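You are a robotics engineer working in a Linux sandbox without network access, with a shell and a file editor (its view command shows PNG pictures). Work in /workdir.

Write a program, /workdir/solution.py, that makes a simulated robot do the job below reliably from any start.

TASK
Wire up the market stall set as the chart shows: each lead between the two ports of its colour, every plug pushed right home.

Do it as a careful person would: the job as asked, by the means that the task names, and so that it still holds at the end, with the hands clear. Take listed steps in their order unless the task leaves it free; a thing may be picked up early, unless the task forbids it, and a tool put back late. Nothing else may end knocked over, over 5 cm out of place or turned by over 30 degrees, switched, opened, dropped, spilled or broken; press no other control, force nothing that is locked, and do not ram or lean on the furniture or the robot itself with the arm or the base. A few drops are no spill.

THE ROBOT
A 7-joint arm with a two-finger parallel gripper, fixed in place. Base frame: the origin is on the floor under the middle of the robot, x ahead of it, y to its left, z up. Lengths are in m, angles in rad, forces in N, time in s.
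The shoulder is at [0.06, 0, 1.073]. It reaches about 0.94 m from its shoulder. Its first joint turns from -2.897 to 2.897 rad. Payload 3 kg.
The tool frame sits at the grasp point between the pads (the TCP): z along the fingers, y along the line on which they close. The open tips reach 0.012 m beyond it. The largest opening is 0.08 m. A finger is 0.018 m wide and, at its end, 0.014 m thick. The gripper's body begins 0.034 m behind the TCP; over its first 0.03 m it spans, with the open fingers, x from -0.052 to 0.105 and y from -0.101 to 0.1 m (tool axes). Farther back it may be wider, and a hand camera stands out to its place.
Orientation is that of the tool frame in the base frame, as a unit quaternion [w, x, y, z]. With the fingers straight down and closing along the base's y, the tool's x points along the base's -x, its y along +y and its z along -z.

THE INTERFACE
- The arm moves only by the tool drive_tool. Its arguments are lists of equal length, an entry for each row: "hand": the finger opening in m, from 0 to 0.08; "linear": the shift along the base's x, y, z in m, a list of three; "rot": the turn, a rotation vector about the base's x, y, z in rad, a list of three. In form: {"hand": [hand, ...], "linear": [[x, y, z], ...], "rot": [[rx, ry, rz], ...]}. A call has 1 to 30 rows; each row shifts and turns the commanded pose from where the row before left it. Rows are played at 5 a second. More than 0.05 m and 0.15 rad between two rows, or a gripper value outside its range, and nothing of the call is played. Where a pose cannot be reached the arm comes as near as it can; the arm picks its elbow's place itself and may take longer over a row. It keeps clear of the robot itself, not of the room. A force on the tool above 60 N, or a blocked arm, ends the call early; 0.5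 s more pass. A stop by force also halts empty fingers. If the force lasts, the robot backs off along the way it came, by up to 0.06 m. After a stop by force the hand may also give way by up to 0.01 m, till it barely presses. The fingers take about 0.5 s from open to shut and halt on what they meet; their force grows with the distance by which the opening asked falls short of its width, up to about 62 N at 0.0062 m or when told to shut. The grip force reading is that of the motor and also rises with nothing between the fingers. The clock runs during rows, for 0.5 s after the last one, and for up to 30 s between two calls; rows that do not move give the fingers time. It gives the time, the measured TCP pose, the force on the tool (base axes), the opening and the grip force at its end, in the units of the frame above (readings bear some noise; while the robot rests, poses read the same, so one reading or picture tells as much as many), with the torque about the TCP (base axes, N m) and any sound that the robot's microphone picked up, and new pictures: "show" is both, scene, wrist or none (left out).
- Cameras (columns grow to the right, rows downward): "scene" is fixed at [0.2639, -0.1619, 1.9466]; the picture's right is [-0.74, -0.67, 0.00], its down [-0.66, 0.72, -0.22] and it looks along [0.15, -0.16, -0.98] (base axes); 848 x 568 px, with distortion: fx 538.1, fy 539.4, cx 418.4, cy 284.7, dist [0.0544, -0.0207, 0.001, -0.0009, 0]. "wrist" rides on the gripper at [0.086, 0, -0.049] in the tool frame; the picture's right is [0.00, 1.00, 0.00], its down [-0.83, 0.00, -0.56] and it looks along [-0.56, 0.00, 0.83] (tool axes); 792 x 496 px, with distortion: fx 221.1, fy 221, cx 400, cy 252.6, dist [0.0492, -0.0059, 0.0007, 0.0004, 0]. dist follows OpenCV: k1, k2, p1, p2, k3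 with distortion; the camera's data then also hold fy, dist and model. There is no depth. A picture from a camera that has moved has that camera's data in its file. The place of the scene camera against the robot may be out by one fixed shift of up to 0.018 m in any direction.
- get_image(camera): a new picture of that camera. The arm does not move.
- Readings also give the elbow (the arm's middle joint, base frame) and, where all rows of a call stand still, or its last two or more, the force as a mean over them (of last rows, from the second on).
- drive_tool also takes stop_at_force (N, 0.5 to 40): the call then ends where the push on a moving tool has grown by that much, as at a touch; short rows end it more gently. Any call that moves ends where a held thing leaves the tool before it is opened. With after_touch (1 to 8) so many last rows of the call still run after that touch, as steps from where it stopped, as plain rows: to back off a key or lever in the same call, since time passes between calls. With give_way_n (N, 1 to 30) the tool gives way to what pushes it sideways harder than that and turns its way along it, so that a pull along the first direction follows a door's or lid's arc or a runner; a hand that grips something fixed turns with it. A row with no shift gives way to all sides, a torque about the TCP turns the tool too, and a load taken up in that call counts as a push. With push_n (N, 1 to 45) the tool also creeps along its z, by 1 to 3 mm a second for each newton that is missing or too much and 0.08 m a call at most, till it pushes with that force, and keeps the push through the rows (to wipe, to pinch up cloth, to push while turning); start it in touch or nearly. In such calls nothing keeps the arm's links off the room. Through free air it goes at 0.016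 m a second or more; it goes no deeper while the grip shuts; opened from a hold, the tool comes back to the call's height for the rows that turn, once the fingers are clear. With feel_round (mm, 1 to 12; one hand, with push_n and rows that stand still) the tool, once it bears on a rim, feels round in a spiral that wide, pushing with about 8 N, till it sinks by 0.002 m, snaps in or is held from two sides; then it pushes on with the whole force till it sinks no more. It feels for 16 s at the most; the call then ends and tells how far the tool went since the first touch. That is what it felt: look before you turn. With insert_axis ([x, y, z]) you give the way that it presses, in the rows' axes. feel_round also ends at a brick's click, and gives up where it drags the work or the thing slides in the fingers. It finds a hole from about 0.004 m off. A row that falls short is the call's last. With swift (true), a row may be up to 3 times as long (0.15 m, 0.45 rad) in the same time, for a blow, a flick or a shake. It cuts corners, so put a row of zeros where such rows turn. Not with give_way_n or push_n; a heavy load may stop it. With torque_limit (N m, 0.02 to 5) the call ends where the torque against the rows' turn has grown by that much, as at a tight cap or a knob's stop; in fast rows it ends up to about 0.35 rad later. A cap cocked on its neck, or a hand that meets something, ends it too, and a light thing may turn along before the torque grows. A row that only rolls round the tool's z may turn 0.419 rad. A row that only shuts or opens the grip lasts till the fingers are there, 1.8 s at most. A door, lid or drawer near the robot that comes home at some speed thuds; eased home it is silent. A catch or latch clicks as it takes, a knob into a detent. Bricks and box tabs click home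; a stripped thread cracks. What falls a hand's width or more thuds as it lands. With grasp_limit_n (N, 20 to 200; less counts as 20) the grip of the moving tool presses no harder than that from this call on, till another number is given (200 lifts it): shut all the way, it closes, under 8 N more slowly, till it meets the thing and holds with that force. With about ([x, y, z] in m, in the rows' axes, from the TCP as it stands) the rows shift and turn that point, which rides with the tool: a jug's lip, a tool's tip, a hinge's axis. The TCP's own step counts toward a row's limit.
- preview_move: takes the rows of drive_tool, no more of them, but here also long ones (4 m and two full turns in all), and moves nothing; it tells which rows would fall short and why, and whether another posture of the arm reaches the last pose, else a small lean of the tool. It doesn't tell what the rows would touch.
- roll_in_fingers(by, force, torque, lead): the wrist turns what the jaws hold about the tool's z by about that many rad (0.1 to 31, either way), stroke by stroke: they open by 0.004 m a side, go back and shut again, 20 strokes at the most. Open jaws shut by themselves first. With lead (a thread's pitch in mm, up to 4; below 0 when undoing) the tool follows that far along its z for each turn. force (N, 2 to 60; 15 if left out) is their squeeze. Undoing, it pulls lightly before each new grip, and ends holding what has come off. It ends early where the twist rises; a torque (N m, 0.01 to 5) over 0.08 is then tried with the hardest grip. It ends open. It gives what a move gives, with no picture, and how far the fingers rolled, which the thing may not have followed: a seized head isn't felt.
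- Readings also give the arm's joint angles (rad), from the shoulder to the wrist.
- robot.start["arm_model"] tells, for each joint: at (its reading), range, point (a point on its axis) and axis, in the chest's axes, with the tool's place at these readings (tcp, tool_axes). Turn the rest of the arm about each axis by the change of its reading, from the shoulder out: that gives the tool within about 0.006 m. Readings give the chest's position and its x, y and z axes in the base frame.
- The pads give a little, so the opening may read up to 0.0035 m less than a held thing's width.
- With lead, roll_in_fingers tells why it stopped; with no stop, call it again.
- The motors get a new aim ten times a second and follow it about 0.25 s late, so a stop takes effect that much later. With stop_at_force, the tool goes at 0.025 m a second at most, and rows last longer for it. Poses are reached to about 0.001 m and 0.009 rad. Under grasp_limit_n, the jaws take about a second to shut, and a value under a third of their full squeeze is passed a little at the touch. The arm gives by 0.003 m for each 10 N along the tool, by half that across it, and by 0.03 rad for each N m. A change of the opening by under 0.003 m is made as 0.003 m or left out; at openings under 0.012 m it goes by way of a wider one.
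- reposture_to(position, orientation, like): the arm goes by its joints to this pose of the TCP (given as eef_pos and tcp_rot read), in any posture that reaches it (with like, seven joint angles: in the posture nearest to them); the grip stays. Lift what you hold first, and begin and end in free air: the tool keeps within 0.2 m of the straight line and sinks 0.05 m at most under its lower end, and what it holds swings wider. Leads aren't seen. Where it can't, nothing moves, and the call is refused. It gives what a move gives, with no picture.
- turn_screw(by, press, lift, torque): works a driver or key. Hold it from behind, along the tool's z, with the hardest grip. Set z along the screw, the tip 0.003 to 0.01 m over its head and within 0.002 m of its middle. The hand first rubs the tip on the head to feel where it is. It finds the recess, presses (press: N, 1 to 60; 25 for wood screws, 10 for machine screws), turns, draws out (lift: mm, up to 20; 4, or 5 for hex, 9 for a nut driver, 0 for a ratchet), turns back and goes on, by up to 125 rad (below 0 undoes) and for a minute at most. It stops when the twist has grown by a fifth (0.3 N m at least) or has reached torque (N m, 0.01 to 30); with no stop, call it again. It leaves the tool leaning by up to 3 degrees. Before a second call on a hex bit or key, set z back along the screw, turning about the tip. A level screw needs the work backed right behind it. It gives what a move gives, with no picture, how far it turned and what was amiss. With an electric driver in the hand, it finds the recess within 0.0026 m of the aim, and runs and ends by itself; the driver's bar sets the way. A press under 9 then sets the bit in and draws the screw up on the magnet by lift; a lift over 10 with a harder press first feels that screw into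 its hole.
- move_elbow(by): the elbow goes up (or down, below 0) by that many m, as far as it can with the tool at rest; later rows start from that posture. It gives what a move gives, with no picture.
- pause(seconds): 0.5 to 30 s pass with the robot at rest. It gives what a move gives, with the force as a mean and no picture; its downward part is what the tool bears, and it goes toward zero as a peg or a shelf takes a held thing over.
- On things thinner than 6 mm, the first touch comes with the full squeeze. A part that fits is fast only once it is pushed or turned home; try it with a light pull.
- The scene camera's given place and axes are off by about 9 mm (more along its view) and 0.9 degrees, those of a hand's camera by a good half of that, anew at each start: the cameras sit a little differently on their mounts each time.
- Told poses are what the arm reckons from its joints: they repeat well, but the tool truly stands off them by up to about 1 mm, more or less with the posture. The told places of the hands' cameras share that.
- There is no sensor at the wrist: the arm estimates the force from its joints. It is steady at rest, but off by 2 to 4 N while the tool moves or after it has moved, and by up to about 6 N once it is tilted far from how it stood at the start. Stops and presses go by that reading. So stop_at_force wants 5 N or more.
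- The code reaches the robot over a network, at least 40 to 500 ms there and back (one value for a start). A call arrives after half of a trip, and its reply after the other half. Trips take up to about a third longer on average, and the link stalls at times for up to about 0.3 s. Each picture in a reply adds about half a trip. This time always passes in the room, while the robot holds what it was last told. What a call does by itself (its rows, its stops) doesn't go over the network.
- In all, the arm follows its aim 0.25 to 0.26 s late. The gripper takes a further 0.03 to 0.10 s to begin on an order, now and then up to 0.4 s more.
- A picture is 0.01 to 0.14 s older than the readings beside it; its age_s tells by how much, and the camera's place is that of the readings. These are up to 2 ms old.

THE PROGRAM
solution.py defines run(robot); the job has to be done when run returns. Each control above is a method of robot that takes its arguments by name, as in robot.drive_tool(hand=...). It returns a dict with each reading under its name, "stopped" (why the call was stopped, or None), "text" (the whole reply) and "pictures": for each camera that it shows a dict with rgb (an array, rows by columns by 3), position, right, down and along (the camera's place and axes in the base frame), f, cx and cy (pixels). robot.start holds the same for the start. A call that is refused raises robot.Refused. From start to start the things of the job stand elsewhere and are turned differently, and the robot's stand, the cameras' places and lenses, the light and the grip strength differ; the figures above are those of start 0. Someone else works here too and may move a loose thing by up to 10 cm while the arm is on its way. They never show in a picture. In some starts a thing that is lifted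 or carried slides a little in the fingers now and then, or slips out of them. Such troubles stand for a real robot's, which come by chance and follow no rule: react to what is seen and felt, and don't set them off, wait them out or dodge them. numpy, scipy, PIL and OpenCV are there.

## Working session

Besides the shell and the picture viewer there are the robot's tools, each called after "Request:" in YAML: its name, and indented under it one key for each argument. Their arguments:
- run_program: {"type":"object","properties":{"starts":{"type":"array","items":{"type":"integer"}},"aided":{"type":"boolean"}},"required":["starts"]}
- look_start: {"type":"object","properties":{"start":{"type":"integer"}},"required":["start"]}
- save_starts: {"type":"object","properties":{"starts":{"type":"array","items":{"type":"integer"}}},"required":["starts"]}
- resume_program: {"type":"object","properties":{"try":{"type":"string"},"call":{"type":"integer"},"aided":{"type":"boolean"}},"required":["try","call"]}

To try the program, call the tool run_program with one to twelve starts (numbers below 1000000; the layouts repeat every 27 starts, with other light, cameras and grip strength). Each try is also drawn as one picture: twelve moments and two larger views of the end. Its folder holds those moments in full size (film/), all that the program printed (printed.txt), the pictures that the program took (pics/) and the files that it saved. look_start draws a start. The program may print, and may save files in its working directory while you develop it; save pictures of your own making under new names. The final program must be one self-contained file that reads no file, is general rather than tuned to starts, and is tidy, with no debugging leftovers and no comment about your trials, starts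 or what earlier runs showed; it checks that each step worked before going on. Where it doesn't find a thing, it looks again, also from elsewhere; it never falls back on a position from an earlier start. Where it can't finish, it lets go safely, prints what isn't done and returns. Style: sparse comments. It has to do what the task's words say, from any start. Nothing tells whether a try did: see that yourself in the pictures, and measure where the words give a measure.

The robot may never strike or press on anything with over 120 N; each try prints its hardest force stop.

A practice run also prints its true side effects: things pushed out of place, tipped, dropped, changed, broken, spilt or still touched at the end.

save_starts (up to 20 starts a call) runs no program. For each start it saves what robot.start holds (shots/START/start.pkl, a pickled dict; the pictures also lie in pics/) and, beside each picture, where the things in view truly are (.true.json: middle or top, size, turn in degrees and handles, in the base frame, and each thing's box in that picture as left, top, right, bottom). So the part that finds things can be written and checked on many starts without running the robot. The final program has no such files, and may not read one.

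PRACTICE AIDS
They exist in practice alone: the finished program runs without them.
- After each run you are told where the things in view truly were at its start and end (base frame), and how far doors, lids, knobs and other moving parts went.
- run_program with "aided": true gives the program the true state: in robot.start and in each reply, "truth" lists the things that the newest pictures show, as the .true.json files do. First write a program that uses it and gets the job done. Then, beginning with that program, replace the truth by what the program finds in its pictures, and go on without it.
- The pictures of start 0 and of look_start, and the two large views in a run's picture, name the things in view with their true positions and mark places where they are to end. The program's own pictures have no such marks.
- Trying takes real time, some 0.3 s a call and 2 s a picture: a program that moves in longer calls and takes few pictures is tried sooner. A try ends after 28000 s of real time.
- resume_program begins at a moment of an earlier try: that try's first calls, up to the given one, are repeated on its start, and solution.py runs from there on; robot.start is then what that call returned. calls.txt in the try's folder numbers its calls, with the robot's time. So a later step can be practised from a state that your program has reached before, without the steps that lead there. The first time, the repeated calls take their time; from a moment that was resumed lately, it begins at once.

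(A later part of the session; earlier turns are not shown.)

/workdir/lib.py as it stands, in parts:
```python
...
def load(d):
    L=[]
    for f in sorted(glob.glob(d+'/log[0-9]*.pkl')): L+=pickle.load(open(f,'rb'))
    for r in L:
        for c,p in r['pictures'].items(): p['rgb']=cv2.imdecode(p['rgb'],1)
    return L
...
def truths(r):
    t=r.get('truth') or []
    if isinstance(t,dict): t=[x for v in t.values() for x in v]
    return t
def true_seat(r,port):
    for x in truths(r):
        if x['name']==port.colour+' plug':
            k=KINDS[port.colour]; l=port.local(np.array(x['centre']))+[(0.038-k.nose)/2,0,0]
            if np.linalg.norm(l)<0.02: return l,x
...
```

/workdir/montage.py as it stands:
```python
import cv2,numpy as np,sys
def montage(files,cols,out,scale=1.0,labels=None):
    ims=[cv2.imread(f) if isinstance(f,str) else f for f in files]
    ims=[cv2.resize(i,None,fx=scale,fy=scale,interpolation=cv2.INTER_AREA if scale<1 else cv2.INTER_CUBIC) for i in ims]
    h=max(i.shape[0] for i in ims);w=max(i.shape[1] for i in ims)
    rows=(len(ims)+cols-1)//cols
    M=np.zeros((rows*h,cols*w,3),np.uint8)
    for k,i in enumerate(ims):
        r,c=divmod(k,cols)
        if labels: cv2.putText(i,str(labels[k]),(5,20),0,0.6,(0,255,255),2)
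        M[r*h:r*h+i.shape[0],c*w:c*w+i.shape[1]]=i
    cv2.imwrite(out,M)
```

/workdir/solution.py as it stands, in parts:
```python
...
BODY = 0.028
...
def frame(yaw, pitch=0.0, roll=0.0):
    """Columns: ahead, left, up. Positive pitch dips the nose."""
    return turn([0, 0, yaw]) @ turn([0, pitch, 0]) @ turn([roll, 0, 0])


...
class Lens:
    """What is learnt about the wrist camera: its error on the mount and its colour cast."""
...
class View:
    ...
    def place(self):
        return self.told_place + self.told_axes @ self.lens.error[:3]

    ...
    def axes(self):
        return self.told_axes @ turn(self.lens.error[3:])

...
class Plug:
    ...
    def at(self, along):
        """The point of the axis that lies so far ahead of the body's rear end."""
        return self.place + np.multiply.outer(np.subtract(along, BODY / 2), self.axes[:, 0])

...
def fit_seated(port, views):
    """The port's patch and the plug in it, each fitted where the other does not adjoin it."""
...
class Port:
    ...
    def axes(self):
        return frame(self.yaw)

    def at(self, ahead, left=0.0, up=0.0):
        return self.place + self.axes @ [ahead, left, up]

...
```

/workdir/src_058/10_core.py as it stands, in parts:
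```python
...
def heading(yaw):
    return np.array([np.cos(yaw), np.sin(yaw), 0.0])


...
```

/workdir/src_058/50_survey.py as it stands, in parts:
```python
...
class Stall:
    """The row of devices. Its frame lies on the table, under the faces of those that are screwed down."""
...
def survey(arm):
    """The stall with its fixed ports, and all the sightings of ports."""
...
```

```bash
cd /workdir && sed -n 60,118p src/35_plugs.py; cat > t63.py <<'E'
from lib import *
d=sys.argv[1]
L=[]
for f in sorted(glob.glob(d+'/log[0-9]*.pkl')): L+=pickle.load(open(f,'rb'))
S=pickle.load(open(d+'/survey.pkl','rb')); st=Stall(np.array([p[1] for p in S['ports'][1:-1]]))
for i in (0,-1): st.ports[i].place,st.ports[i].yaw=S['ports'][i][1:]
p=st.ports[-1]
for i,r in enumerate(L):
    t=true_seat(r,p)
    dev=[x for x in truths(r) if p.device in x['name']]
    if t and dev: print(i, '%.1f'%(1e3*((np.array(dev[0]['centre'])-t[1]['centre'])@heading(np.radians(dev[0]['yaw']+90))-0.1-0.014)), dev[0]['centre'], r.get('heard'), t[1].get('size'))
E
python t63.py runs/060_start2033; python show.py runs/060_start2033 "[10,11]" 1
```

```text
        clear &= np.array([cv2.pointPolygonTest(hull, tuple(p), False) < 0 for p in weights @ uv + 1.5 * normals], bool)
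    return weights[clear], normals[clear]


def fit_plug(plug, views, slack, covers=()):
    """Fits the body's silhouette to the views."""
    def posed(x):
        return Plug(plug.colour, plug.place + plug.axes @ x[:3], plug.angles + x[3:6], plug.size)

    def misfit(x):
        corners = posed(x).corners(x[6] - BEVEL)
        return np.concatenate([((view.project(w @ corners) - uv) * n).sum(1) for view, w, n, uv in edges])

    x, scale = np.zeros(7), np.r_[slack, 0.0002]
    tints = [view.tint(plug.colour, view.project(plug.corners())) for view in views]
    for reach in (4, 3, 2.5, 2.5):
        edges, count, now = [], 0, posed(x)
        for view, tint in zip(views, tints):
            weights, normals = outline(view, now, [now.tail(0.0012), *covers])
            uv = view.project(weights @ now.corners(x[6] - BEVEL))
            offset, inner, outer = edge_offsets(tint, uv, normals, reach)
            good = (inner > 0.25) & (np.abs(outer) < 0.35 * inner)
            edges.append((view, weights[good], normals[good], (uv + offset[:, None] * normals)[good]))
            count += len(uv)
        x = least_squares(lambda x: np.r_[misfit(x), np.tile(x / scale, 9) / 3], x, x_scale=scale,
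                          loss="soft_l1", f_scale=0.4, max_nfev=6).x
    fitted = posed(x)
    fitted.match = (np.abs(misfit(x)) < 0.8).sum() / max(count, 20)
    fitted.grown = x[6]  #DBG
    return fitted


def fit_seated(port, views):
    """The port's patch and the plug in it, each fitted where the other does not adjoin it."""
    angles = [port.yaw, 0, 0]
    patch = Plug(port.colour, port.place, angles, PATCH + 2 * BEVEL)
    guesses = (Plug(port.colour, port.at(ahead - BODY / 2), [port.yaw, 0, port.roll]) for ahead in (0, -0.005, -0.01, 0.005))
    plug = max((fit_plug(guess, views, SEATED, [patch.corners(0.001)]) for guess in guesses), key=lambda fit: fit.match)
    covers = [plug.corners(0.001), plug.tail(0.001)]
    patch = max((fit_plug(Plug(port.colour, place, angles, patch.size), views, PRINTED, covers)
                 for place in (port.place, plug.at(BODY))), key=lambda fit: fit.match)
    return patch, plug


def seek_port(port, views):
    """Roughly where a port with a plug in it has got to, as told by their colour."""
    coloured = np.r_[lattice([0], (-0.4, 0, 0.4), (0, 0.4)) * PATCH, lattice(np.arange(-0.05, 0, 0.008), [0], [0])]
    bare = np.r_[lattice([0], (-0.62, 0.62), (0, 0.3)), lattice([0], (-0.3, 0, 0.3), [0.65])] * PATCH
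    places = port.place + lattice(*[np.arange(-0.06, 0.06, 0.002)] * 2, [0])
    guesses = []
    for yaw in port.yaw + np.arange(-0.4, 0.41, 0.05):
        score = sum(sign * sample(view.leads[port.colour], view.project(places[:, None] + points @ frame(yaw).T)).mean(1)
                    for view in views for sign, points in ((1, coloured), (-1, bare)))
        guesses.append((score.max(), yaw, score.argmax()))
    _, yaw, best = max(guesses)
    return port.moved(places[best], yaw)


def spot_plugs(view, ground):
0 3.6 [0.825, -0.353, 0.82] None [0.012, 0.012, 0.048]
1 3.6 [0.825, -0.353, 0.82] None [0.012, 0.012, 0.048]
2 3.6 [0.825, -0.353, 0.82] None [0.012, 0.012, 0.048]
3 3.6 [0.825, -0.353, 0.82] None [0.012, 0.012, 0.048]
4 3.6 [0.825, -0.353, 0.82] None [0.012, 0.012, 0.048]
5 3.6 [0.825, -0.353, 0.82] None [0.012, 0.012, 0.048]
6 3.6 [0.825, -0.353, 0.82] None [0.012, 0.012, 0.048]
7 -0.1 [0.83, -0.355, 0.82] snap [0.012, 0.012, 0.048]
8 -0.1 [0.83, -0.355, 0.82] None [0.012, 0.012, 0.048]
9 -0.1 [0.83, -0.355, 0.82] None [0.012, 0.012, 0.048]
10 -0.1 [0.83, -0.355, 0.82] None [0.012, 0.012, 0.048]
11 -0.1 [0.83, -0.355, 0.82] None [0.012, 0.012, 0.048]
12 -0.1 [0.83, -0.355, 0.82] None [0.012, 0.012, 0.048]
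13 -0.1 [0.83, -0.355, 0.82] None [0.012, 0.012, 0.048]
14 -0.1 [0.83, -0.355, 0.82] None [0.012, 0.012, 0.048]
15 -0.1 [0.83, -0.355, 0.82] None [0.012, 0.012, 0.048]
16 0.6 [0.832, -0.355, 0.82] None [0.012, 0.012, 0.048]
17 0.6 [0.832, -0.355, 0.82] None [0.012, 0.012, 0.048]
18 0.6 [0.832, -0.355, 0.82] None [0.012, 0.012, 0.048]
19 0.6 [0.832, -0.355, 0.82] None [0.012, 0.012, 0.048]
20 0.6 [0.832, -0.355, 0.82] None [0.012, 0.012, 0.048]
21 0.6 [0.832, -0.355, 0.82] None [0.012, 0.012, 0.048]
22 0.6 [0.832, -0.355, 0.82] None [0.012, 0.012, 0.048]
23 0.6 [0.832, -0.355, 0.82] None [0.012, 0.012, 0.048]
24 0.6 [0.832, -0.355, 0.82] None [0.012, 0.012, 0.048]
25 -0.2 [0.836, -0.357, 0.82] None [0.012, 0.012, 0.048]
26 -0.2 [0.836, -0.357, 0.82] None [0.012, 0.012, 0.048]
27 -0.2 [0.836, -0.357, 0.82] None [0.012, 0.012, 0.048]
28 -0.2 [0.836, -0.357, 0.82] None [0.012, 0.012, 0.048]
29 -0.2 [0.836, -0.357, 0.82] None [0.012, 0.012, 0.048]
[10, 11]
```

View /workdir/viz/a.png

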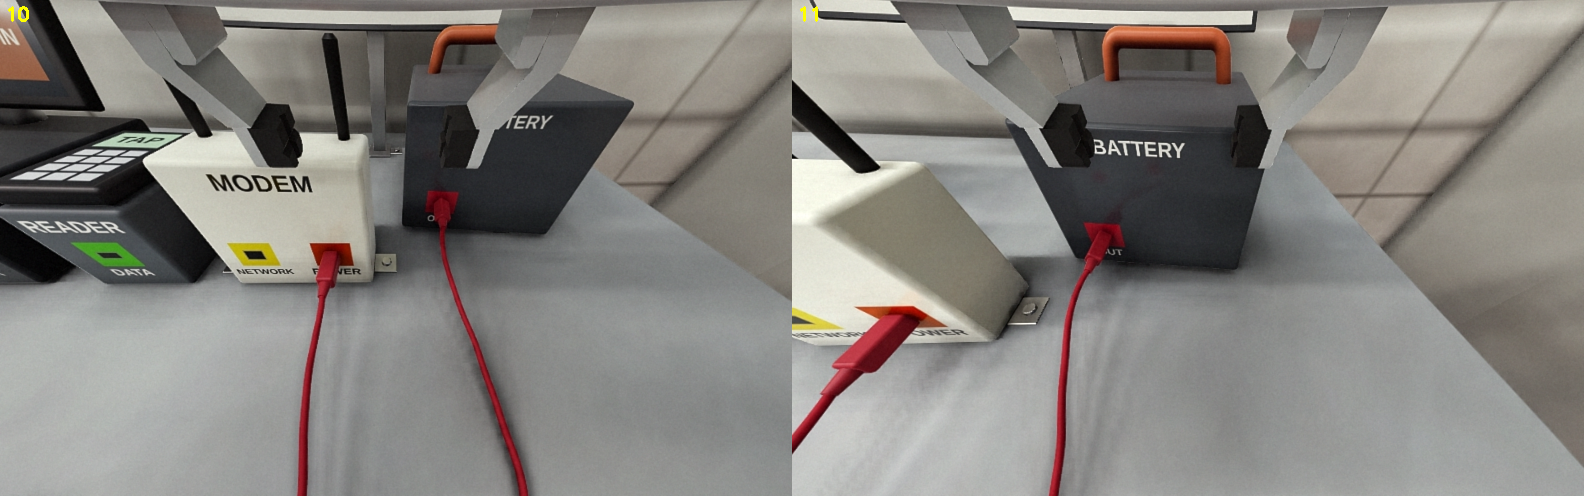

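```bash
cd /workdir && sed -n 1,60p lib.py; cat > t64.py <<'E'
from lib import *
import solution as s
def load(d):
    L=[]
    for f in sorted(glob.glob(d+'/log[0-9]*.pkl')): L+=pickle.load(open(f,'rb'))
    S=pickle.load(open(d+'/survey.pkl','rb')); st=Stall(np.array([p[1] for p in S['ports'][1:-1]]))
    for i in (0,-1): st.ports[i].place,st.ports[i].yaw=S['ports'][i][1:]
    lens=Lens(); lens.error=S['error']; lens.white=S['white']
    return L,st,lens
def vw(r,lens):
    p=r['pictures']['wrist']; return View(dict(p,rgb=cv2.imdecode(p['rgb'],1)),lens)
if __name__=='__main__':
  for d,prs in (('runs/060_start2033',[(1,2),(10,11),(19,20),(28,29)]),('runs/058_start2033',[(135,136),(144,145),(156,157)])):
    L,st,lens=load(d); p=st.ports[-1]
    for a in prs:
        dev=[x for x in truths(L[a[0]]) if 'battery' in x['name']][0]
        yaw=np.radians(dev['yaw']+90); c=np.array(dev['centre']); q=c+frame(yaw)@[-0.1,0.043,0]; p.place=np.r_[q[:2],p.place[2]]; p.yaw=yaw
        V=[vw(L[i],lens) for i in a]; o=[]
        for roll in (0,0.3,0.58,-0.3,-0.58):
            p.roll=roll; patch,plug=fit_seated(p,V)
            o.append('r%.1f→%.2f g%.1f m%.2f'%(roll,plug.angles[2],(patch.place-plug.at(BODY))@p.axes[:,0]*1e3,plug.match))
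        print(a,' | '.join(o))
E
python t64.py
```

```text
import glob,pickle,sys
exec(''.join(open(f).read() for f in sorted(glob.glob('/workdir/src/*.py'))))
from montage import montage
np.set_printoptions(suppress=True, linewidth=200, precision=4)
def load(d):
    L=[]
    for f in sorted(glob.glob(d+'/log[0-9]*.pkl')): L+=pickle.load(open(f,'rb'))
    for r in L:
        for c,p in r['pictures'].items(): p['rgb']=cv2.imdecode(p['rgb'],1)
    return L
def setup(d):
    L=load(d); S=pickle.load(open(d+'/survey.pkl','rb'))
    lens=Lens(); lens.error=S['error']; lens.white=S['white']
    st=Stall(np.array([p[1] for p in S['ports'][1:-1]]))
    for i in (0,-1): st.ports[i].place,st.ports[i].yaw=S['ports'][i][1:]
    return L,lens,st
def truths(r):
    t=r.get('truth') or []
    if isinstance(t,dict): t=[x for v in t.values() for x in v]
    return t
def true_seat(r,port):
    for x in truths(r):
        if x['name']==port.colour+' plug':
            k=KINDS[port.colour]; l=port.local(np.array(x['centre']))+[(0.038-k.nose)/2,0,0]
            if np.linalg.norm(l)<0.02: return l,x
def draw_box(im,v,port,box,k,col=(255,0,255)):
    C=lattice(*zip(*box))
    for a,b in itertools.combinations(C,2):
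        if (a!=b).sum()==1:
            P=port.place+np.linspace(a,b,12)@port.axes.T
            cv2.polylines(im,[np.int32(((v.project(P)+0.5)*k-0.5)*16)],False,col,1,cv2.LINE_AA,4)
(1, 2) r0.0→0.00 g0.1 m0.57 | r0.3→0.30 g-8.0 m0.04 | r0.6→0.58 g-7.9 m0.19 | r-0.3→-0.30 g1.7 m0.18 | r-0.6→-0.57 g-6.5 m0.32
(10, 11) r0.0→-0.00 g4.7 m0.60 | r0.3→0.34 g1.6 m0.88 | r0.6→0.58 g-0.2 m0.91 | r-0.3→-0.29 g-5.8 m0.52 | r-0.6→-0.60 g4.8 m0.62
(19, 20) r0.0→-0.00 g-4.8 m0.62 | r0.3→0.30 g13.1 m0.20 | r0.6→0.61 g10.8 m0.19 | r-0.3→-0.31 g3.2 m0.50 | r-0.6→-0.58 g-7.4 m0.32
(28, 29) r0.0→0.01 g-1.2 m0.66 | r0.3→0.32 g-2.6 m0.72 | r0.6→0.62 g9.7 m0.26 | r-0.3→-0.31 g-0.9 m0.48 | r-0.6→-0.58 g6.6 m0.31
(135, 136) r0.0→0.00 g0.1 m0.56 | r0.3→0.30 g10.5 m0.06 | r0.6→0.58 g-8.5 m0.12 | r-0.3→-0.30 g8.9 m0.21 | r-0.6→-0.57 g-7.3 m0.31
(144, 145) r0.0→0.04 g1.7 m0.68 | r0.3→0.36 g2.1 m0.97 | r0.6→0.63 g1.5 m0.95 | r-0.3→-0.29 g7.8 m0.51 | r-0.6→-0.81 g2.7 m0.97
(156, 157) r0.0→0.00 g3.9 m0.60 | r0.3→0.37 g1.1 m0.93 | r0.6→0.60 g1.2 m0.91 | r-0.3→-0.30 g4.3 m0.54 | r-0.6→-0.64 g5.3 m0.79
```

Request:
run_program:
  starts: [3047,3048,3049,3026,3031,3032,3036,3028,3046,3050,3034,3045]
  aided: true

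```text
start 3047: the program ran to its end; ended at 671 s after 247 calls; force stops 0; side effects: none; picture: runs/061_start3047/film.png
truly, at the start (base frame, m): orange lead middle [0.484, 0.441, 0.734]; orange plug middle [0.611, 0.454, 0.74], turned -104.0 degrees; orange plug middle [0.59, 0.37, 0.74], turned -104.0 degrees; blue lead middle [0.531, 0.223, 0.735]; blue plug middle [0.649, 0.267, 0.737], turned -90.0 degrees; blue plug middle [0.65, 0.181, 0.737], turned -90.0 degrees; green lead middle [0.503, 0.058, 0.735]; green plug middle [0.595, 0.133, 0.737], turned -73.0 degrees; green plug middle [0.637, 0.053, 0.737], turned -79.0 degrees; yellow lead middle [0.491, 0.021, 0.737]; yellow plug middle [0.612, -0.02, 0.74], turned -128.0 degrees; yellow plug middle [0.557, -0.087, 0.74], turned -127.0 degrees; red lead middle [0.39, -0.216, 0.735]; red plug middle [0.493, -0.143, 0.738], turned -75.0 degrees; red plug middle [0.515, -0.226, 0.738], turned -75.0 degrees
truly, at the end (base frame, m): orange lead middle [0.658, 0.412, 0.751]; orange plug middle [0.78, 0.465, 0.772], turned -95.0 degrees; orange plug middle [0.767, 0.323, 0.772], turned -103.0 degrees; blue lead middle [0.626, 0.232, 0.751]; blue plug middle [0.751, 0.265, 0.772], turned -103.0 degrees; blue plug middle [0.729, 0.153, 0.771], turned -103.0 degrees; green lead middle [0.584, 0.035, 0.752]; green plug middle [0.715, 0.095, 0.772], turned -103.0 degrees; green plug middle [0.669, -0.081, 0.772], turned -104.0 degrees; yellow lead middle [0.57, -0.047, 0.75]; yellow plug middle [0.702, 0.036, 0.772], turned -103.0 degrees; yellow plug middle [0.647, -0.183, 0.772], turned -104.0 degrees; red lead middle [0.496, -0.254, 0.75]; red plug middle [0.631, -0.242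, 0.771], turned -103.0 degrees; red plug middle [0.581, -0.339, 0.772], turned -111.0 degrees; stall till middle [0.817, 0.07, 0.861], turned -104.0 degrees

start 3048: the program ran to its end; ended at 648 s after 237 calls; force stops 0; side effects: none; picture: runs/061_start3048/film.png
truly, at the start (base frame, m): orange lead middle [0.607, 0.438, 0.75]; orange plug middle [0.734, 0.442, 0.755], turned -108.0 degrees; orange plug middle [0.708, 0.36, 0.755], turned -108.0 degrees; blue lead middle [0.508, 0.221, 0.75]; blue plug middle [0.615, 0.287, 0.752], turned -79.0 degrees; blue plug middle [0.632, 0.202, 0.752], turned -79.0 degrees; green lead middle [0.577, 0.152, 0.752]; green plug middle [0.704, 0.158, 0.752], turned -109.0 degrees; green plug middle [0.675, 0.077, 0.752], turned -109.0 degrees; yellow lead middle [0.458, -0.036, 0.75]; yellow plug middle [0.573, 0.019, 0.755], turned -84.0 degrees; yellow plug middle [0.582, -0.067, 0.755], turned -84.0 degrees; red lead middle [0.437, -0.294, 0.75]; red plug middle [0.543, -0.226, 0.753], turned -78.0 degrees; red plug middle [0.562, -0.31, 0.753], turned -78.0 degrees
truly, at the end (base frame, m): orange lead middle [0.671, 0.425, 0.766]; orange plug middle [0.792, 0.476, 0.787], turned -101.0 degrees; orange plug middle [0.78, 0.333, 0.787], turned -101.0 degrees; blue lead middle [0.641, 0.24, 0.767]; blue plug middle [0.766, 0.275, 0.787], turned -102.0 degrees; blue plug middle [0.743, 0.162, 0.787], turned -102.0 degrees; green lead middle [0.603, 0.034, 0.767]; green plug middle [0.731, 0.104, 0.787], turned -102.0 degrees; green plug middle [0.695, -0.073, 0.787], turned -102.0 degrees; yellow lead middle [0.592, -0.045, 0.765]; yellow plug middle [0.721, 0.044, 0.787], turned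 -101.0 degrees; yellow plug middle [0.676, -0.176, 0.787], turned -102.0 degrees; red lead middle [0.542, -0.258, 0.766]; red plug middle [0.662, -0.235, 0.787], turned -102.0 degrees; red plug middle [0.646, -0.339, 0.787], turned -116.0 degrees; battery pack middle [0.73, -0.426, 0.831], turned -117.0 degrees

start 3049: the program ran to its end; ended at 643 s after 247 calls; force stops 0; side effects: none; picture: runs/061_start3049/film.png
truly, at the start (base frame, m): orange lead middle [0.741, 0.088, 0.738]; orange plug middle [0.831, -0.001, 0.743], turned -154.0 degrees; orange plug middle [0.754, -0.039, 0.743], turned -154.0 degrees; blue lead middle [0.594, -0.121, 0.738]; blue plug middle [0.718, -0.111, 0.74], turned -104.0 degrees; blue plug middle [0.698, -0.195, 0.74], turned -105.0 degrees; green lead middle [0.51, -0.214, 0.738]; green plug middle [0.621, -0.276, 0.74], turned -139.0 degrees; green plug middle [0.554, -0.33, 0.74], turned -142.0 degrees; yellow lead middle [0.386, -0.31, 0.738]; yellow plug middle [0.491, -0.382, 0.743], turned -144.0 degrees; yellow plug middle [0.421, -0.432, 0.743], turned -144.0 degrees; red lead middle [0.182, -0.433, 0.738]; red plug middle [0.304, -0.468, 0.741], turned -126.0 degrees; red plug middle [0.253, -0.538, 0.741], turned -126.0 degrees
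truly, at the end (base frame, m): orange lead middle [0.75, -0.029, 0.754]; orange plug middle [0.876, -0.052, 0.775], turned -127.0 degrees; orange plug middle [0.802, -0.159, 0.775], turned -137.0 degrees; blue lead middle [0.634, -0.155, 0.755]; blue plug middle [0.757, -0.198, 0.775], turned -137.0 degrees; blue plug middle [0.673, -0.277, 0.775], turned -137.0 degrees; green lead middle [0.488, -0.298, 0.754]; green plug middle [0.629, -0.319, 0.775], turned -136.0 degrees; green plug middle [0.498, -0.442, 0.775], turned -137.0 degrees; yellow lead middle [0.431, -0.36, 0.753]; yellow plug middle [0.587, -0.361, 0.776], turned -137.0 degrees; yellow plug middle [0.424, -0.516, 0.775], turned -137.0 degrees; red lead middle [0.26, -0.534, 0.755]; red plug middle [0.379, -0.555, 0.775], turned -137.0 degrees; red plug middle [0.32, -0.656, 0.775], turned -125.0 degrees; battery pack middle [0.391, -0.755, 0.819], turned -125.0 degrees

start 3026: the program ran to its end; ended at 714 s after 277 calls; force stops 0; side effects: none; picture: runs/061_start3026/film.png
truly, at the start (base frame, m): orange lead middle [0.576, 0.464, 0.749]; orange plug middle [0.703, 0.462, 0.754], turned -111.0 degrees; orange plug middle [0.673, 0.381, 0.754], turned -111.0 degrees; blue lead middle [0.534, 0.227, 0.749]; blue plug middle [0.634, 0.304, 0.751], turned -72.0 degrees; blue plug middle [0.66, 0.222, 0.751], turned -72.0 degrees; green lead middle [0.557, 0.046, 0.749]; green plug middle [0.669, 0.105, 0.751], turned -82.0 degrees; green plug middle [0.68, 0.02, 0.751], turned -82.0 degrees; yellow lead middle [0.572, -0.078, 0.749]; yellow plug middle [0.695, -0.046, 0.754], turned -95.0 degrees; yellow plug middle [0.687, -0.132, 0.754], turned -95.0 degrees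; red lead middle [0.507, -0.255, 0.749]; red plug middle [0.605, -0.175, 0.752], turned -71.0 degrees; red plug middle [0.633, -0.257, 0.752], turned -71.0 degrees
truly, at the end (base frame, m): orange lead middle [0.649, 0.4, 0.765]; orange plug middle [0.752, 0.471, 0.786], turned -91.0 degrees; orange plug middle [0.778, 0.332, 0.786], turned -96.0 degrees; blue lead middle [0.648, 0.225, 0.766]; blue plug middle [0.77, 0.272, 0.786], turned -96.0 degrees; blue plug middle [0.757, 0.158, 0.786], turned -96.0 degrees; green lead middle [0.63, 0.022, 0.765]; green plug middle [0.751, 0.098, 0.786], turned -96.0 degrees; green plug middle [0.732, -0.081, 0.786], turned -96.0 degrees; yellow lead middle [0.626, -0.064, 0.765]; yellow plug middle [0.746, 0.038, 0.787], turned -95.0 degrees; yellow plug middle [0.723, -0.186, 0.786], turned -96.0 degrees; red lead middle [0.631, -0.305, 0.765]; red plug middle [0.714, -0.245, 0.786], turned -96.0 degrees; red plug middle [0.773, -0.346, 0.786], turned -99.0 degrees; battery pack middle [0.879, -0.404, 0.83], turned -100.0 degrees

start 3031: the program ran to its end; ended at 996 s after 311 calls; force stops 0; side effects: none; picture: runs/061_start3031/film.png
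truly, at the start (base frame, m): orange lead middle [0.673, 0.229, 0.734]; orange plug middle [0.805, 0.24, 0.738], turned -105.0 degrees; orange plug middle [0.773, 0.16, 0.738], turned -101.0 degrees; blue lead middle [0.638, 0.146, 0.735]; blue plug middle [0.756, 0.099, 0.735], turned -132.0 degrees; blue plug middle [0.697, 0.037, 0.736], turned -131.0 degrees; green lead middle [0.595, 0.077, 0.733]; green plug middle [0.678, -0.017, 0.735], turned -159.0 degrees; green plug middle [0.598, -0.048, 0.735], turned -159.0 degrees; yellow lead middle [0.421, -0.128, 0.733]; yellow plug middle [0.539, -0.173, 0.738], turned -131.0 degrees; yellow plug middle [0.484, -0.239, 0.738], turned -134.0 degrees; red lead middle [0.402, -0.15, 0.734]; red plug middle [0.512, -0.206, 0.736], turned -134.0 degrees; red plug middle [0.453, -0.268, 0.736], turned -137.0 degrees
truly, at the end (base frame, m): orange lead middle [0.787, 0.164, 0.749]; orange plug middle [0.913, 0.178, 0.77], turned -120.0 degrees; orange plug middle [0.875, 0.06, 0.77], turned -125.0 degrees; blue lead middle [0.729, 0.049, 0.752]; blue plug middle [0.839, 0.012, 0.77], turned -125.0 degrees; blue plug middle [0.773, -0.082, 0.77], turned -125.0 degrees; green lead middle [0.595, -0.142, 0.75]; green plug middle [0.738, -0.132, 0.77], turned -125.0 degrees; green plug middle [0.635, -0.279, 0.77], turned -125.0 degrees; yellow lead middle [0.552, -0.212, 0.748]; yellow plug middle [0.706, -0.182, 0.77], turned -125.0 degrees; yellow plug middle [0.577, -0.367, 0.77], turned -125.0 degrees; red lead middle [0.446, -0.414, 0.75]; red plug middle [0.541, -0.415, 0.77], turned -125.0 degrees; red plug middle [0.552, -0.516, 0.77], turned -135.0 degrees; battery pack middle [0.602, -0.626, 0.814],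 turned -136.0 degrees

start 3032: the program ran to its end; ended at 961 s after 311 calls; force stops 0; side effects: none; picture: runs/061_start3032/film.png
truly, at the start (base frame, m): orange lead middle [0.405, 0.346, 0.738]; orange plug middle [0.514, 0.412, 0.744], turned -79.0 degrees; orange plug middle [0.532, 0.328, 0.744], turned -79.0 degrees; blue lead middle [0.507, 0.326, 0.742]; blue plug middle [0.636, 0.36, 0.741], turned -112.0 degrees; blue plug middle [0.603, 0.28, 0.741], turned -112.0 degrees; green lead middle [0.445, 0.108, 0.739]; green plug middle [0.555, 0.169, 0.741], turned -81.0 degrees; green plug middle [0.569, 0.084, 0.741], turned -81.0 degrees; yellow lead middle [0.412, -0.041, 0.739]; yellow plug middle [0.523, 0.032, 0.744], turned -71.0 degrees; yellow plug middle [0.531, -0.053, 0.744], turned -74.0 degrees; red lead middle [0.458, -0.167, 0.739]; red plug middle [0.584, -0.181, 0.742], turned -119.0 degrees; red plug middle [0.543, -0.258, 0.742], turned -116.0 degrees; stall till middle [0.802, 0.143, 0.865], turned -96.0 degrees
truly, at the end (base frame, m): orange lead middle [0.622, 0.447, 0.756]; orange plug middle [0.742, 0.525, 0.776], turned -99.0 degrees; orange plug middle [0.723, 0.387, 0.777], turned -96.0 degrees; blue lead middle [0.6, 0.246, 0.76]; blue plug middle [0.715, 0.328, 0.776], turned -96.0 degrees; blue plug middle [0.703, 0.213, 0.776], turned -96.0 degrees; green lead middle [0.577, 0.075, 0.755]; green plug middle [0.697, 0.154, 0.776], turned -96.0 degrees; green plug middle [0.679, -0.026, 0.776], turned -96.0 degrees; yellow lead middle [0.573, -0.009, 0.755]; yellow plug middle [0.693, 0.093, 0.776], turned -95.0 degrees; yellow plug middle [0.67, -0.13, 0.776], turned -96.0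 degrees; red lead middle [0.576, -0.243, 0.755]; red plug middle [0.662, -0.19, 0.776], turned -96.0 degrees; red plug middle [0.717, -0.295, 0.776], turned -100.0 degrees; battery pack middle [0.823, -0.354, 0.82], turned -100.0 degrees

start 3036: the program ran to its end; ended at 819 s after 279 calls; force stops 0; side effects: none; picture: runs/061_start3036/film.png
truly, at the start (base frame, m): orange lead middle [0.287, 0.646, 0.752]; orange plug middle [0.405, 0.692, 0.756], turned -89.0 degrees; orange plug middle [0.407, 0.606, 0.756], turned -89.0 degrees; blue lead middle [0.345, 0.53, 0.751]; blue plug middle [0.471, 0.535, 0.754], turned -108.0 degrees; blue plug middle [0.445, 0.453, 0.754], turned -108.0 degrees; green lead middle [0.39, 0.37, 0.751]; green plug middle [0.516, 0.37, 0.754], turned -110.0 degrees; green plug middle [0.487, 0.29, 0.754], turned -110.0 degrees; yellow lead middle [0.394, 0.098, 0.752]; yellow plug middle [0.476, 0.196, 0.756], turned -59.0 degrees; yellow plug middle [0.519, 0.122, 0.756], turned -59.0 degrees; red lead middle [0.42, -0.068, 0.752]; red plug middle [0.532, -0.01, 0.755], turned -82.0 degrees; red plug middle [0.543, -0.095, 0.755], turned -82.0 degrees
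truly, at the end (base frame, m): orange lead middle [0.381, 0.591, 0.767]; orange plug middle [0.461, 0.683, 0.789], turned -81.0 degrees; orange plug middle [0.523, 0.563, 0.789], turned -79.0 degrees; blue lead middle [0.43, 0.423, 0.769]; blue plug middle [0.533, 0.504, 0.789], turned -79.0 degrees; blue plug middle [0.554, 0.391, 0.789], turned -79.0 degrees; green lead middle [0.473, 0.222, 0.768]; green plug middle [0.566, 0.332, 0.789], turned -79.0 degrees; green plug middle [0.599, 0.155, 0.789], turned -79.0 degrees; yellow lead middle [0.493, 0.142, 0.767]; yellow plug middle [0.579, 0.273, 0.789], turned -78.0 degrees; yellow plug middle [0.621, 0.052, 0.789], turned -79.0 degrees; red lead middle [0.536, -0.087, 0.768]; red plug middle [0.631, -0.007, 0.789], turned -79.0 degrees; red plug middle [0.663, -0.105, 0.789], turned -68.0 degrees; battery pack middle [0.784, -0.099, 0.833], turned -68.0 degrees

start 3028: the program ran to its end; ended at 792 s after 267 calls; force stops 0; side effects: none; picture: runs/061_start3028/film.png
truly, at the start (base frame, m): orange lead middle [0.536, 0.57, 0.746]; orange plug middle [0.651, 0.515, 0.751], turned -135.0 degrees; orange plug middle [0.589, 0.455, 0.751], turned -136.0 degrees; blue lead middle [0.551, 0.403, 0.75]; blue plug middle [0.664, 0.442, 0.749], turned -87.0 degrees; blue plug middle [0.669, 0.356, 0.749], turned -87.0 degrees; green lead middle [0.453, 0.237, 0.746]; green plug middle [0.579, 0.232, 0.749], turned -112.0 degrees; green plug middle [0.547, 0.152, 0.749], turned -112.0 degrees; yellow lead middle [0.479, 0.001, 0.746]; yellow plug middle [0.6, 0.038, 0.751], turned -93.0 degrees; yellow plug middle [0.596, -0.048, 0.751], turned -93.0 degrees; red lead middle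 [0.381, -0.04, 0.747]; red plug middle [0.496, -0.092, 0.75], turned -135.0 degrees; red plug middle [0.435, -0.154, 0.75], turned -135.0 degrees; stall till middle [0.788, 0.14, 0.873], turned -97.0 degrees
truly, at the end (base frame, m): orange lead middle [0.619, 0.468, 0.761]; orange plug middle [0.756, 0.519, 0.783], turned -88.0 degrees; orange plug middle [0.712, 0.386, 0.784], turned -97.0 degrees; blue lead middle [0.585, 0.29, 0.768]; blue plug middle [0.704, 0.326, 0.784], turned -97.0 degrees; blue plug middle [0.69, 0.212, 0.783], turned -97.0 degrees; green lead middle [0.562, 0.075, 0.763]; green plug middle [0.683, 0.153, 0.783], turned -97.0 degrees; green plug middle [0.662, -0.026, 0.783], turned -97.0 degrees; yellow lead middle [0.557, -0.006, 0.762]; yellow plug middle [0.678, 0.093, 0.784], turned -96.0 degrees; yellow plug middle [0.652, -0.131, 0.784], turned -96.0 degrees; red lead middle [0.522, -0.239, 0.763]; red plug middle [0.643, -0.19, 0.784], turned -96.0 degrees; red plug middle [0.632, -0.29, 0.784], turned -85.0 degrees; stall till middle [0.788, 0.14, 0.873], turned -97.0 degrees

start 3046: the program ran to its end; ended at 782 s after 264 calls; force stops 0; side effects: none; picture: runs/061_start3046/film.png
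truly, at the start (base frame, m): orange lead middle [0.14, 0.522, 0.737]; orange plug middle [0.166, 0.647, 0.742], turned -32.0 degrees; orange plug middle [0.239, 0.602, 0.742], turned -32.0 degrees; blue lead middle [0.208, 0.381, 0.737]; blue plug middle [0.279, 0.485, 0.74], turned -54.0 degrees; blue plug middle [0.329, 0.415, 0.74], turned -54.0 degrees; green lead middle [0.491, 0.221, 0.737]; green plug middle [0.457, 0.342, 0.74], turned -4.0 degrees; green plug middle [0.542, 0.335, 0.74], turned -4.0 degrees; yellow lead middle [0.496, 0.128, 0.738]; yellow plug middle [0.487, 0.255, 0.742], turned -16.0 degrees; yellow plug middle [0.57, 0.231, 0.742], turned -16.0 degrees; red lead middle [0.591, 0.046, 0.737]; red plug middle [0.618, 0.169, 0.741], turned -32.0 degrees; red plug middle [0.69, 0.122, 0.741], turned -32.0 degrees; stall till middle [0.55, 0.532, 0.864], turned -40.0 degrees
truly, at the end (base frame, m): orange lead middle [0.188, 0.566, 0.753]; orange plug middle [0.225, 0.703, 0.774], turned -35.0 degrees; orange plug middle [0.304, 0.606, 0.775], turned -40.0 degrees; blue lead middle [0.316, 0.442, 0.755]; blue plug middle [0.348, 0.566, 0.775], turned -40.0 degrees; blue plug middle [0.436, 0.492, 0.775], turned -40.0 degrees; green lead middle [0.48, 0.308, 0.754]; green plug middle [0.481, 0.453, 0.775], turned -44.0 degrees; green plug middle [0.619, 0.336, 0.775], turned -40.0 degrees; yellow lead middle [0.543, 0.26, 0.755]; yellow plug middle [0.529, 0.415, 0.775], turned -40.0 degrees; yellow plug middle [0.7, 0.269, 0.775], turned -41.0 degrees; red lead middle [0.736, 0.121, 0.754]; red plug middle [0.745, 0.229, 0.775], turned -40.0 degrees; red plug middle [0.86, 0.195, 0.775], turned -56.0 degrees; battery pack middle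 [0.978, 0.225, 0.819], turned -57.0 degrees

start 3050: the program ran to its end; ended at 611 s after 227 calls; force stops 0; side effects: none; picture: runs/061_start3050/film.png
truly, at the start (base frame, m): orange lead middle [0.1, 0.594, 0.74]; orange plug middle [0.126, 0.719, 0.745], turned -31.0 degrees; orange plug middle [0.199, 0.674, 0.745], turned -31.0 degrees; blue lead middle [0.248, 0.447, 0.74]; blue plug middle [0.279, 0.569, 0.743], turned -33.0 degrees; blue plug middle [0.349, 0.52, 0.743], turned -39.0 degrees; green lead middle [0.361, 0.416, 0.74]; green plug middle [0.42, 0.529, 0.743], turned -48.0 degrees; green plug middle [0.475, 0.463, 0.743], turned -48.0 degrees; yellow lead middle [0.448, 0.294, 0.74]; yellow plug middle [0.542, 0.38, 0.745], turned -68.0 degrees; yellow plug middle [0.575, 0.3, 0.745], turned -68.0 degrees; red lead middle [0.566, 0.164, 0.74]; red plug middle [0.676, 0.225, 0.744], turned -81.0 degrees; red plug middle [0.69, 0.14, 0.744], turned -81.0 degrees
truly, at the end (base frame, m): orange lead middle [0.174, 0.649, 0.756]; orange plug middle [0.209, 0.773, 0.778], turned -43.0 degrees; orange plug middle [0.303, 0.692, 0.778], turned -46.0 degrees; blue lead middle [0.3, 0.524, 0.758]; blue plug middle [0.343, 0.647, 0.778], turned -46.0 degrees; blue plug middle [0.422, 0.564, 0.777], turned -46.0 degrees; green lead middle [0.442, 0.383, 0.753]; green plug middle [0.463, 0.52, 0.777], turned -46.0 degrees; green plug middle [0.586, 0.39, 0.777], turned -48.0 degrees; yellow lead middle [0.505, 0.322, 0.755]; yellow plug middle [0.506, 0.478, 0.778], turned -47.0 degrees; yellow plug middle [0.661, 0.315, 0.778], turned -47.0 degrees; red lead middle [0.675, 0.171, 0.757]; red plug middle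 [0.701, 0.27, 0.778], turned -46.0 degrees; red plug middle [0.799, 0.246, 0.778], turned -51.0 degrees; battery pack middle [0.912, 0.29, 0.821], turned -49.0 degrees

start 3034: the program ran to its end; ended at 843 s after 281 calls; force stops 0; side effects: none; picture: runs/061_start3034/film.png
truly, at the start (base frame, m): orange lead middle [0.515, 0.455, 0.74]; orange plug middle [0.641, 0.467, 0.745], turned -105.0 degrees; orange plug middle [0.62, 0.383, 0.745], turned -105.0 degrees; blue lead middle [0.511, 0.202, 0.74]; blue plug middle [0.613, 0.276, 0.742], turned -74.0 degrees; blue plug middle [0.637, 0.193, 0.742], turned -74.0 degrees; green lead middle [0.478, 0.063, 0.74]; green plug middle [0.588, 0.124, 0.742], turned -81.0 degrees; green plug middle [0.601, 0.039, 0.742], turned -81.0 degrees; yellow lead middle [0.467, -0.161, 0.74]; yellow plug middle [0.585, -0.135, 0.745], turned -99.0 degrees; yellow plug middle [0.572, -0.22, 0.745], turned -99.0 degrees; red lead middle [0.301, -0.07, 0.737]; red plug middle [0.426, -0.085, 0.743], turned -116.0 degrees; red plug middle [0.386, -0.162, 0.743], turned -117.0 degrees
truly, at the end (base frame, m): orange lead middle [0.588, 0.397, 0.756]; orange plug middle [0.723, 0.44, 0.777], turned -88.0 degrees; orange plug middle [0.684, 0.316, 0.777], turned -98.0 degrees; blue lead middle [0.55, 0.214, 0.757]; blue plug middle [0.673, 0.257, 0.777], turned -98.0 degrees; blue plug middle [0.657, 0.143, 0.777], turned -97.0 degrees; green lead middle [0.525, 0.01, 0.756]; green plug middle [0.649, 0.083, 0.777], turned -98.0 degrees; green plug middle [0.623, -0.095, 0.777], turned -98.0 degrees; yellow lead middle [0.522, -0.073, 0.757]; yellow plug middle [0.642, 0.024, 0.777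], turned -98.0 degrees; yellow plug middle [0.61, -0.199, 0.777], turned -98.0 degrees; red lead middle [0.464, -0.29, 0.757]; red plug middle [0.6, -0.258, 0.777], turned -98.0 degrees; red plug middle [0.554, -0.36, 0.777], turned -93.0 degrees; battery pack middle [0.666, -0.407, 0.821], turned -93.0 degrees

start 3045: the program ran to its end; ended at 619 s after 228 calls; force stops 0; side effects: none; picture: runs/061_start3045/film.png
truly, at the start (base frame, m): orange lead middle [0.534, 0.43, 0.736]; orange plug middle [0.66, 0.446, 0.741], turned -102.0 degrees; orange plug middle [0.642, 0.362, 0.741], turned -102.0 degrees; blue lead middle [0.537, 0.214, 0.736]; blue plug middle [0.617, 0.308, 0.739], turned -65.0 degrees; blue plug middle [0.662, 0.235, 0.739], turned -60.0 degrees; green lead middle [0.537, 0.189, 0.739]; green plug middle [0.665, 0.178, 0.74], turned -119.0 degrees; green plug middle [0.625, 0.103, 0.739], turned -112.0 degrees; yellow lead middle [0.455, -0.057, 0.736]; yellow plug middle [0.571, -0.004, 0.741], turned -85.0 degrees; yellow plug middle [0.578, -0.09, 0.741], turned -85.0 degrees; red lead middle [0.311, -0.109, 0.733]; red plug middle [0.433, -0.076, 0.74], turned -94.0 degrees; red plug middle [0.425, -0.162, 0.74], turned -95.0 degrees
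truly, at the end (base frame, m): orange lead middle [0.625, 0.412, 0.752]; orange plug middle [0.752, 0.456, 0.774], turned -100.0 degrees; orange plug middle [0.727, 0.323, 0.774], turned -101.0 degrees; blue lead middle [0.589, 0.233, 0.753]; blue plug middle [0.714, 0.266, 0.774], turned -105.0 degrees; blue plug middle [0.69, 0.153, 0.773], turned -100.0 degrees; green lead middle [0.554, 0.024, 0.753]; green plug middle [0.678, 0.094, 0.774], turned -100.0 degrees; green plug middle [0.649, -0.085, 0.774], turned -101.0 degrees; yellow lead middle [0.544, -0.056, 0.752]; yellow plug middle [0.67, 0.035, 0.774], turned -100.0 degrees; yellow plug middle [0.631, -0.188, 0.774], turned -101.0 degrees; red lead middle [0.493, -0.258, 0.754]; red plug middle [0.619, -0.247, 0.774], turned -100.0 degrees; red plug middle [0.591, -0.333, 0.774], turned -116.0 degrees; battery pack middle [0.676, -0.419, 0.818], turned -116.0 degrees
```

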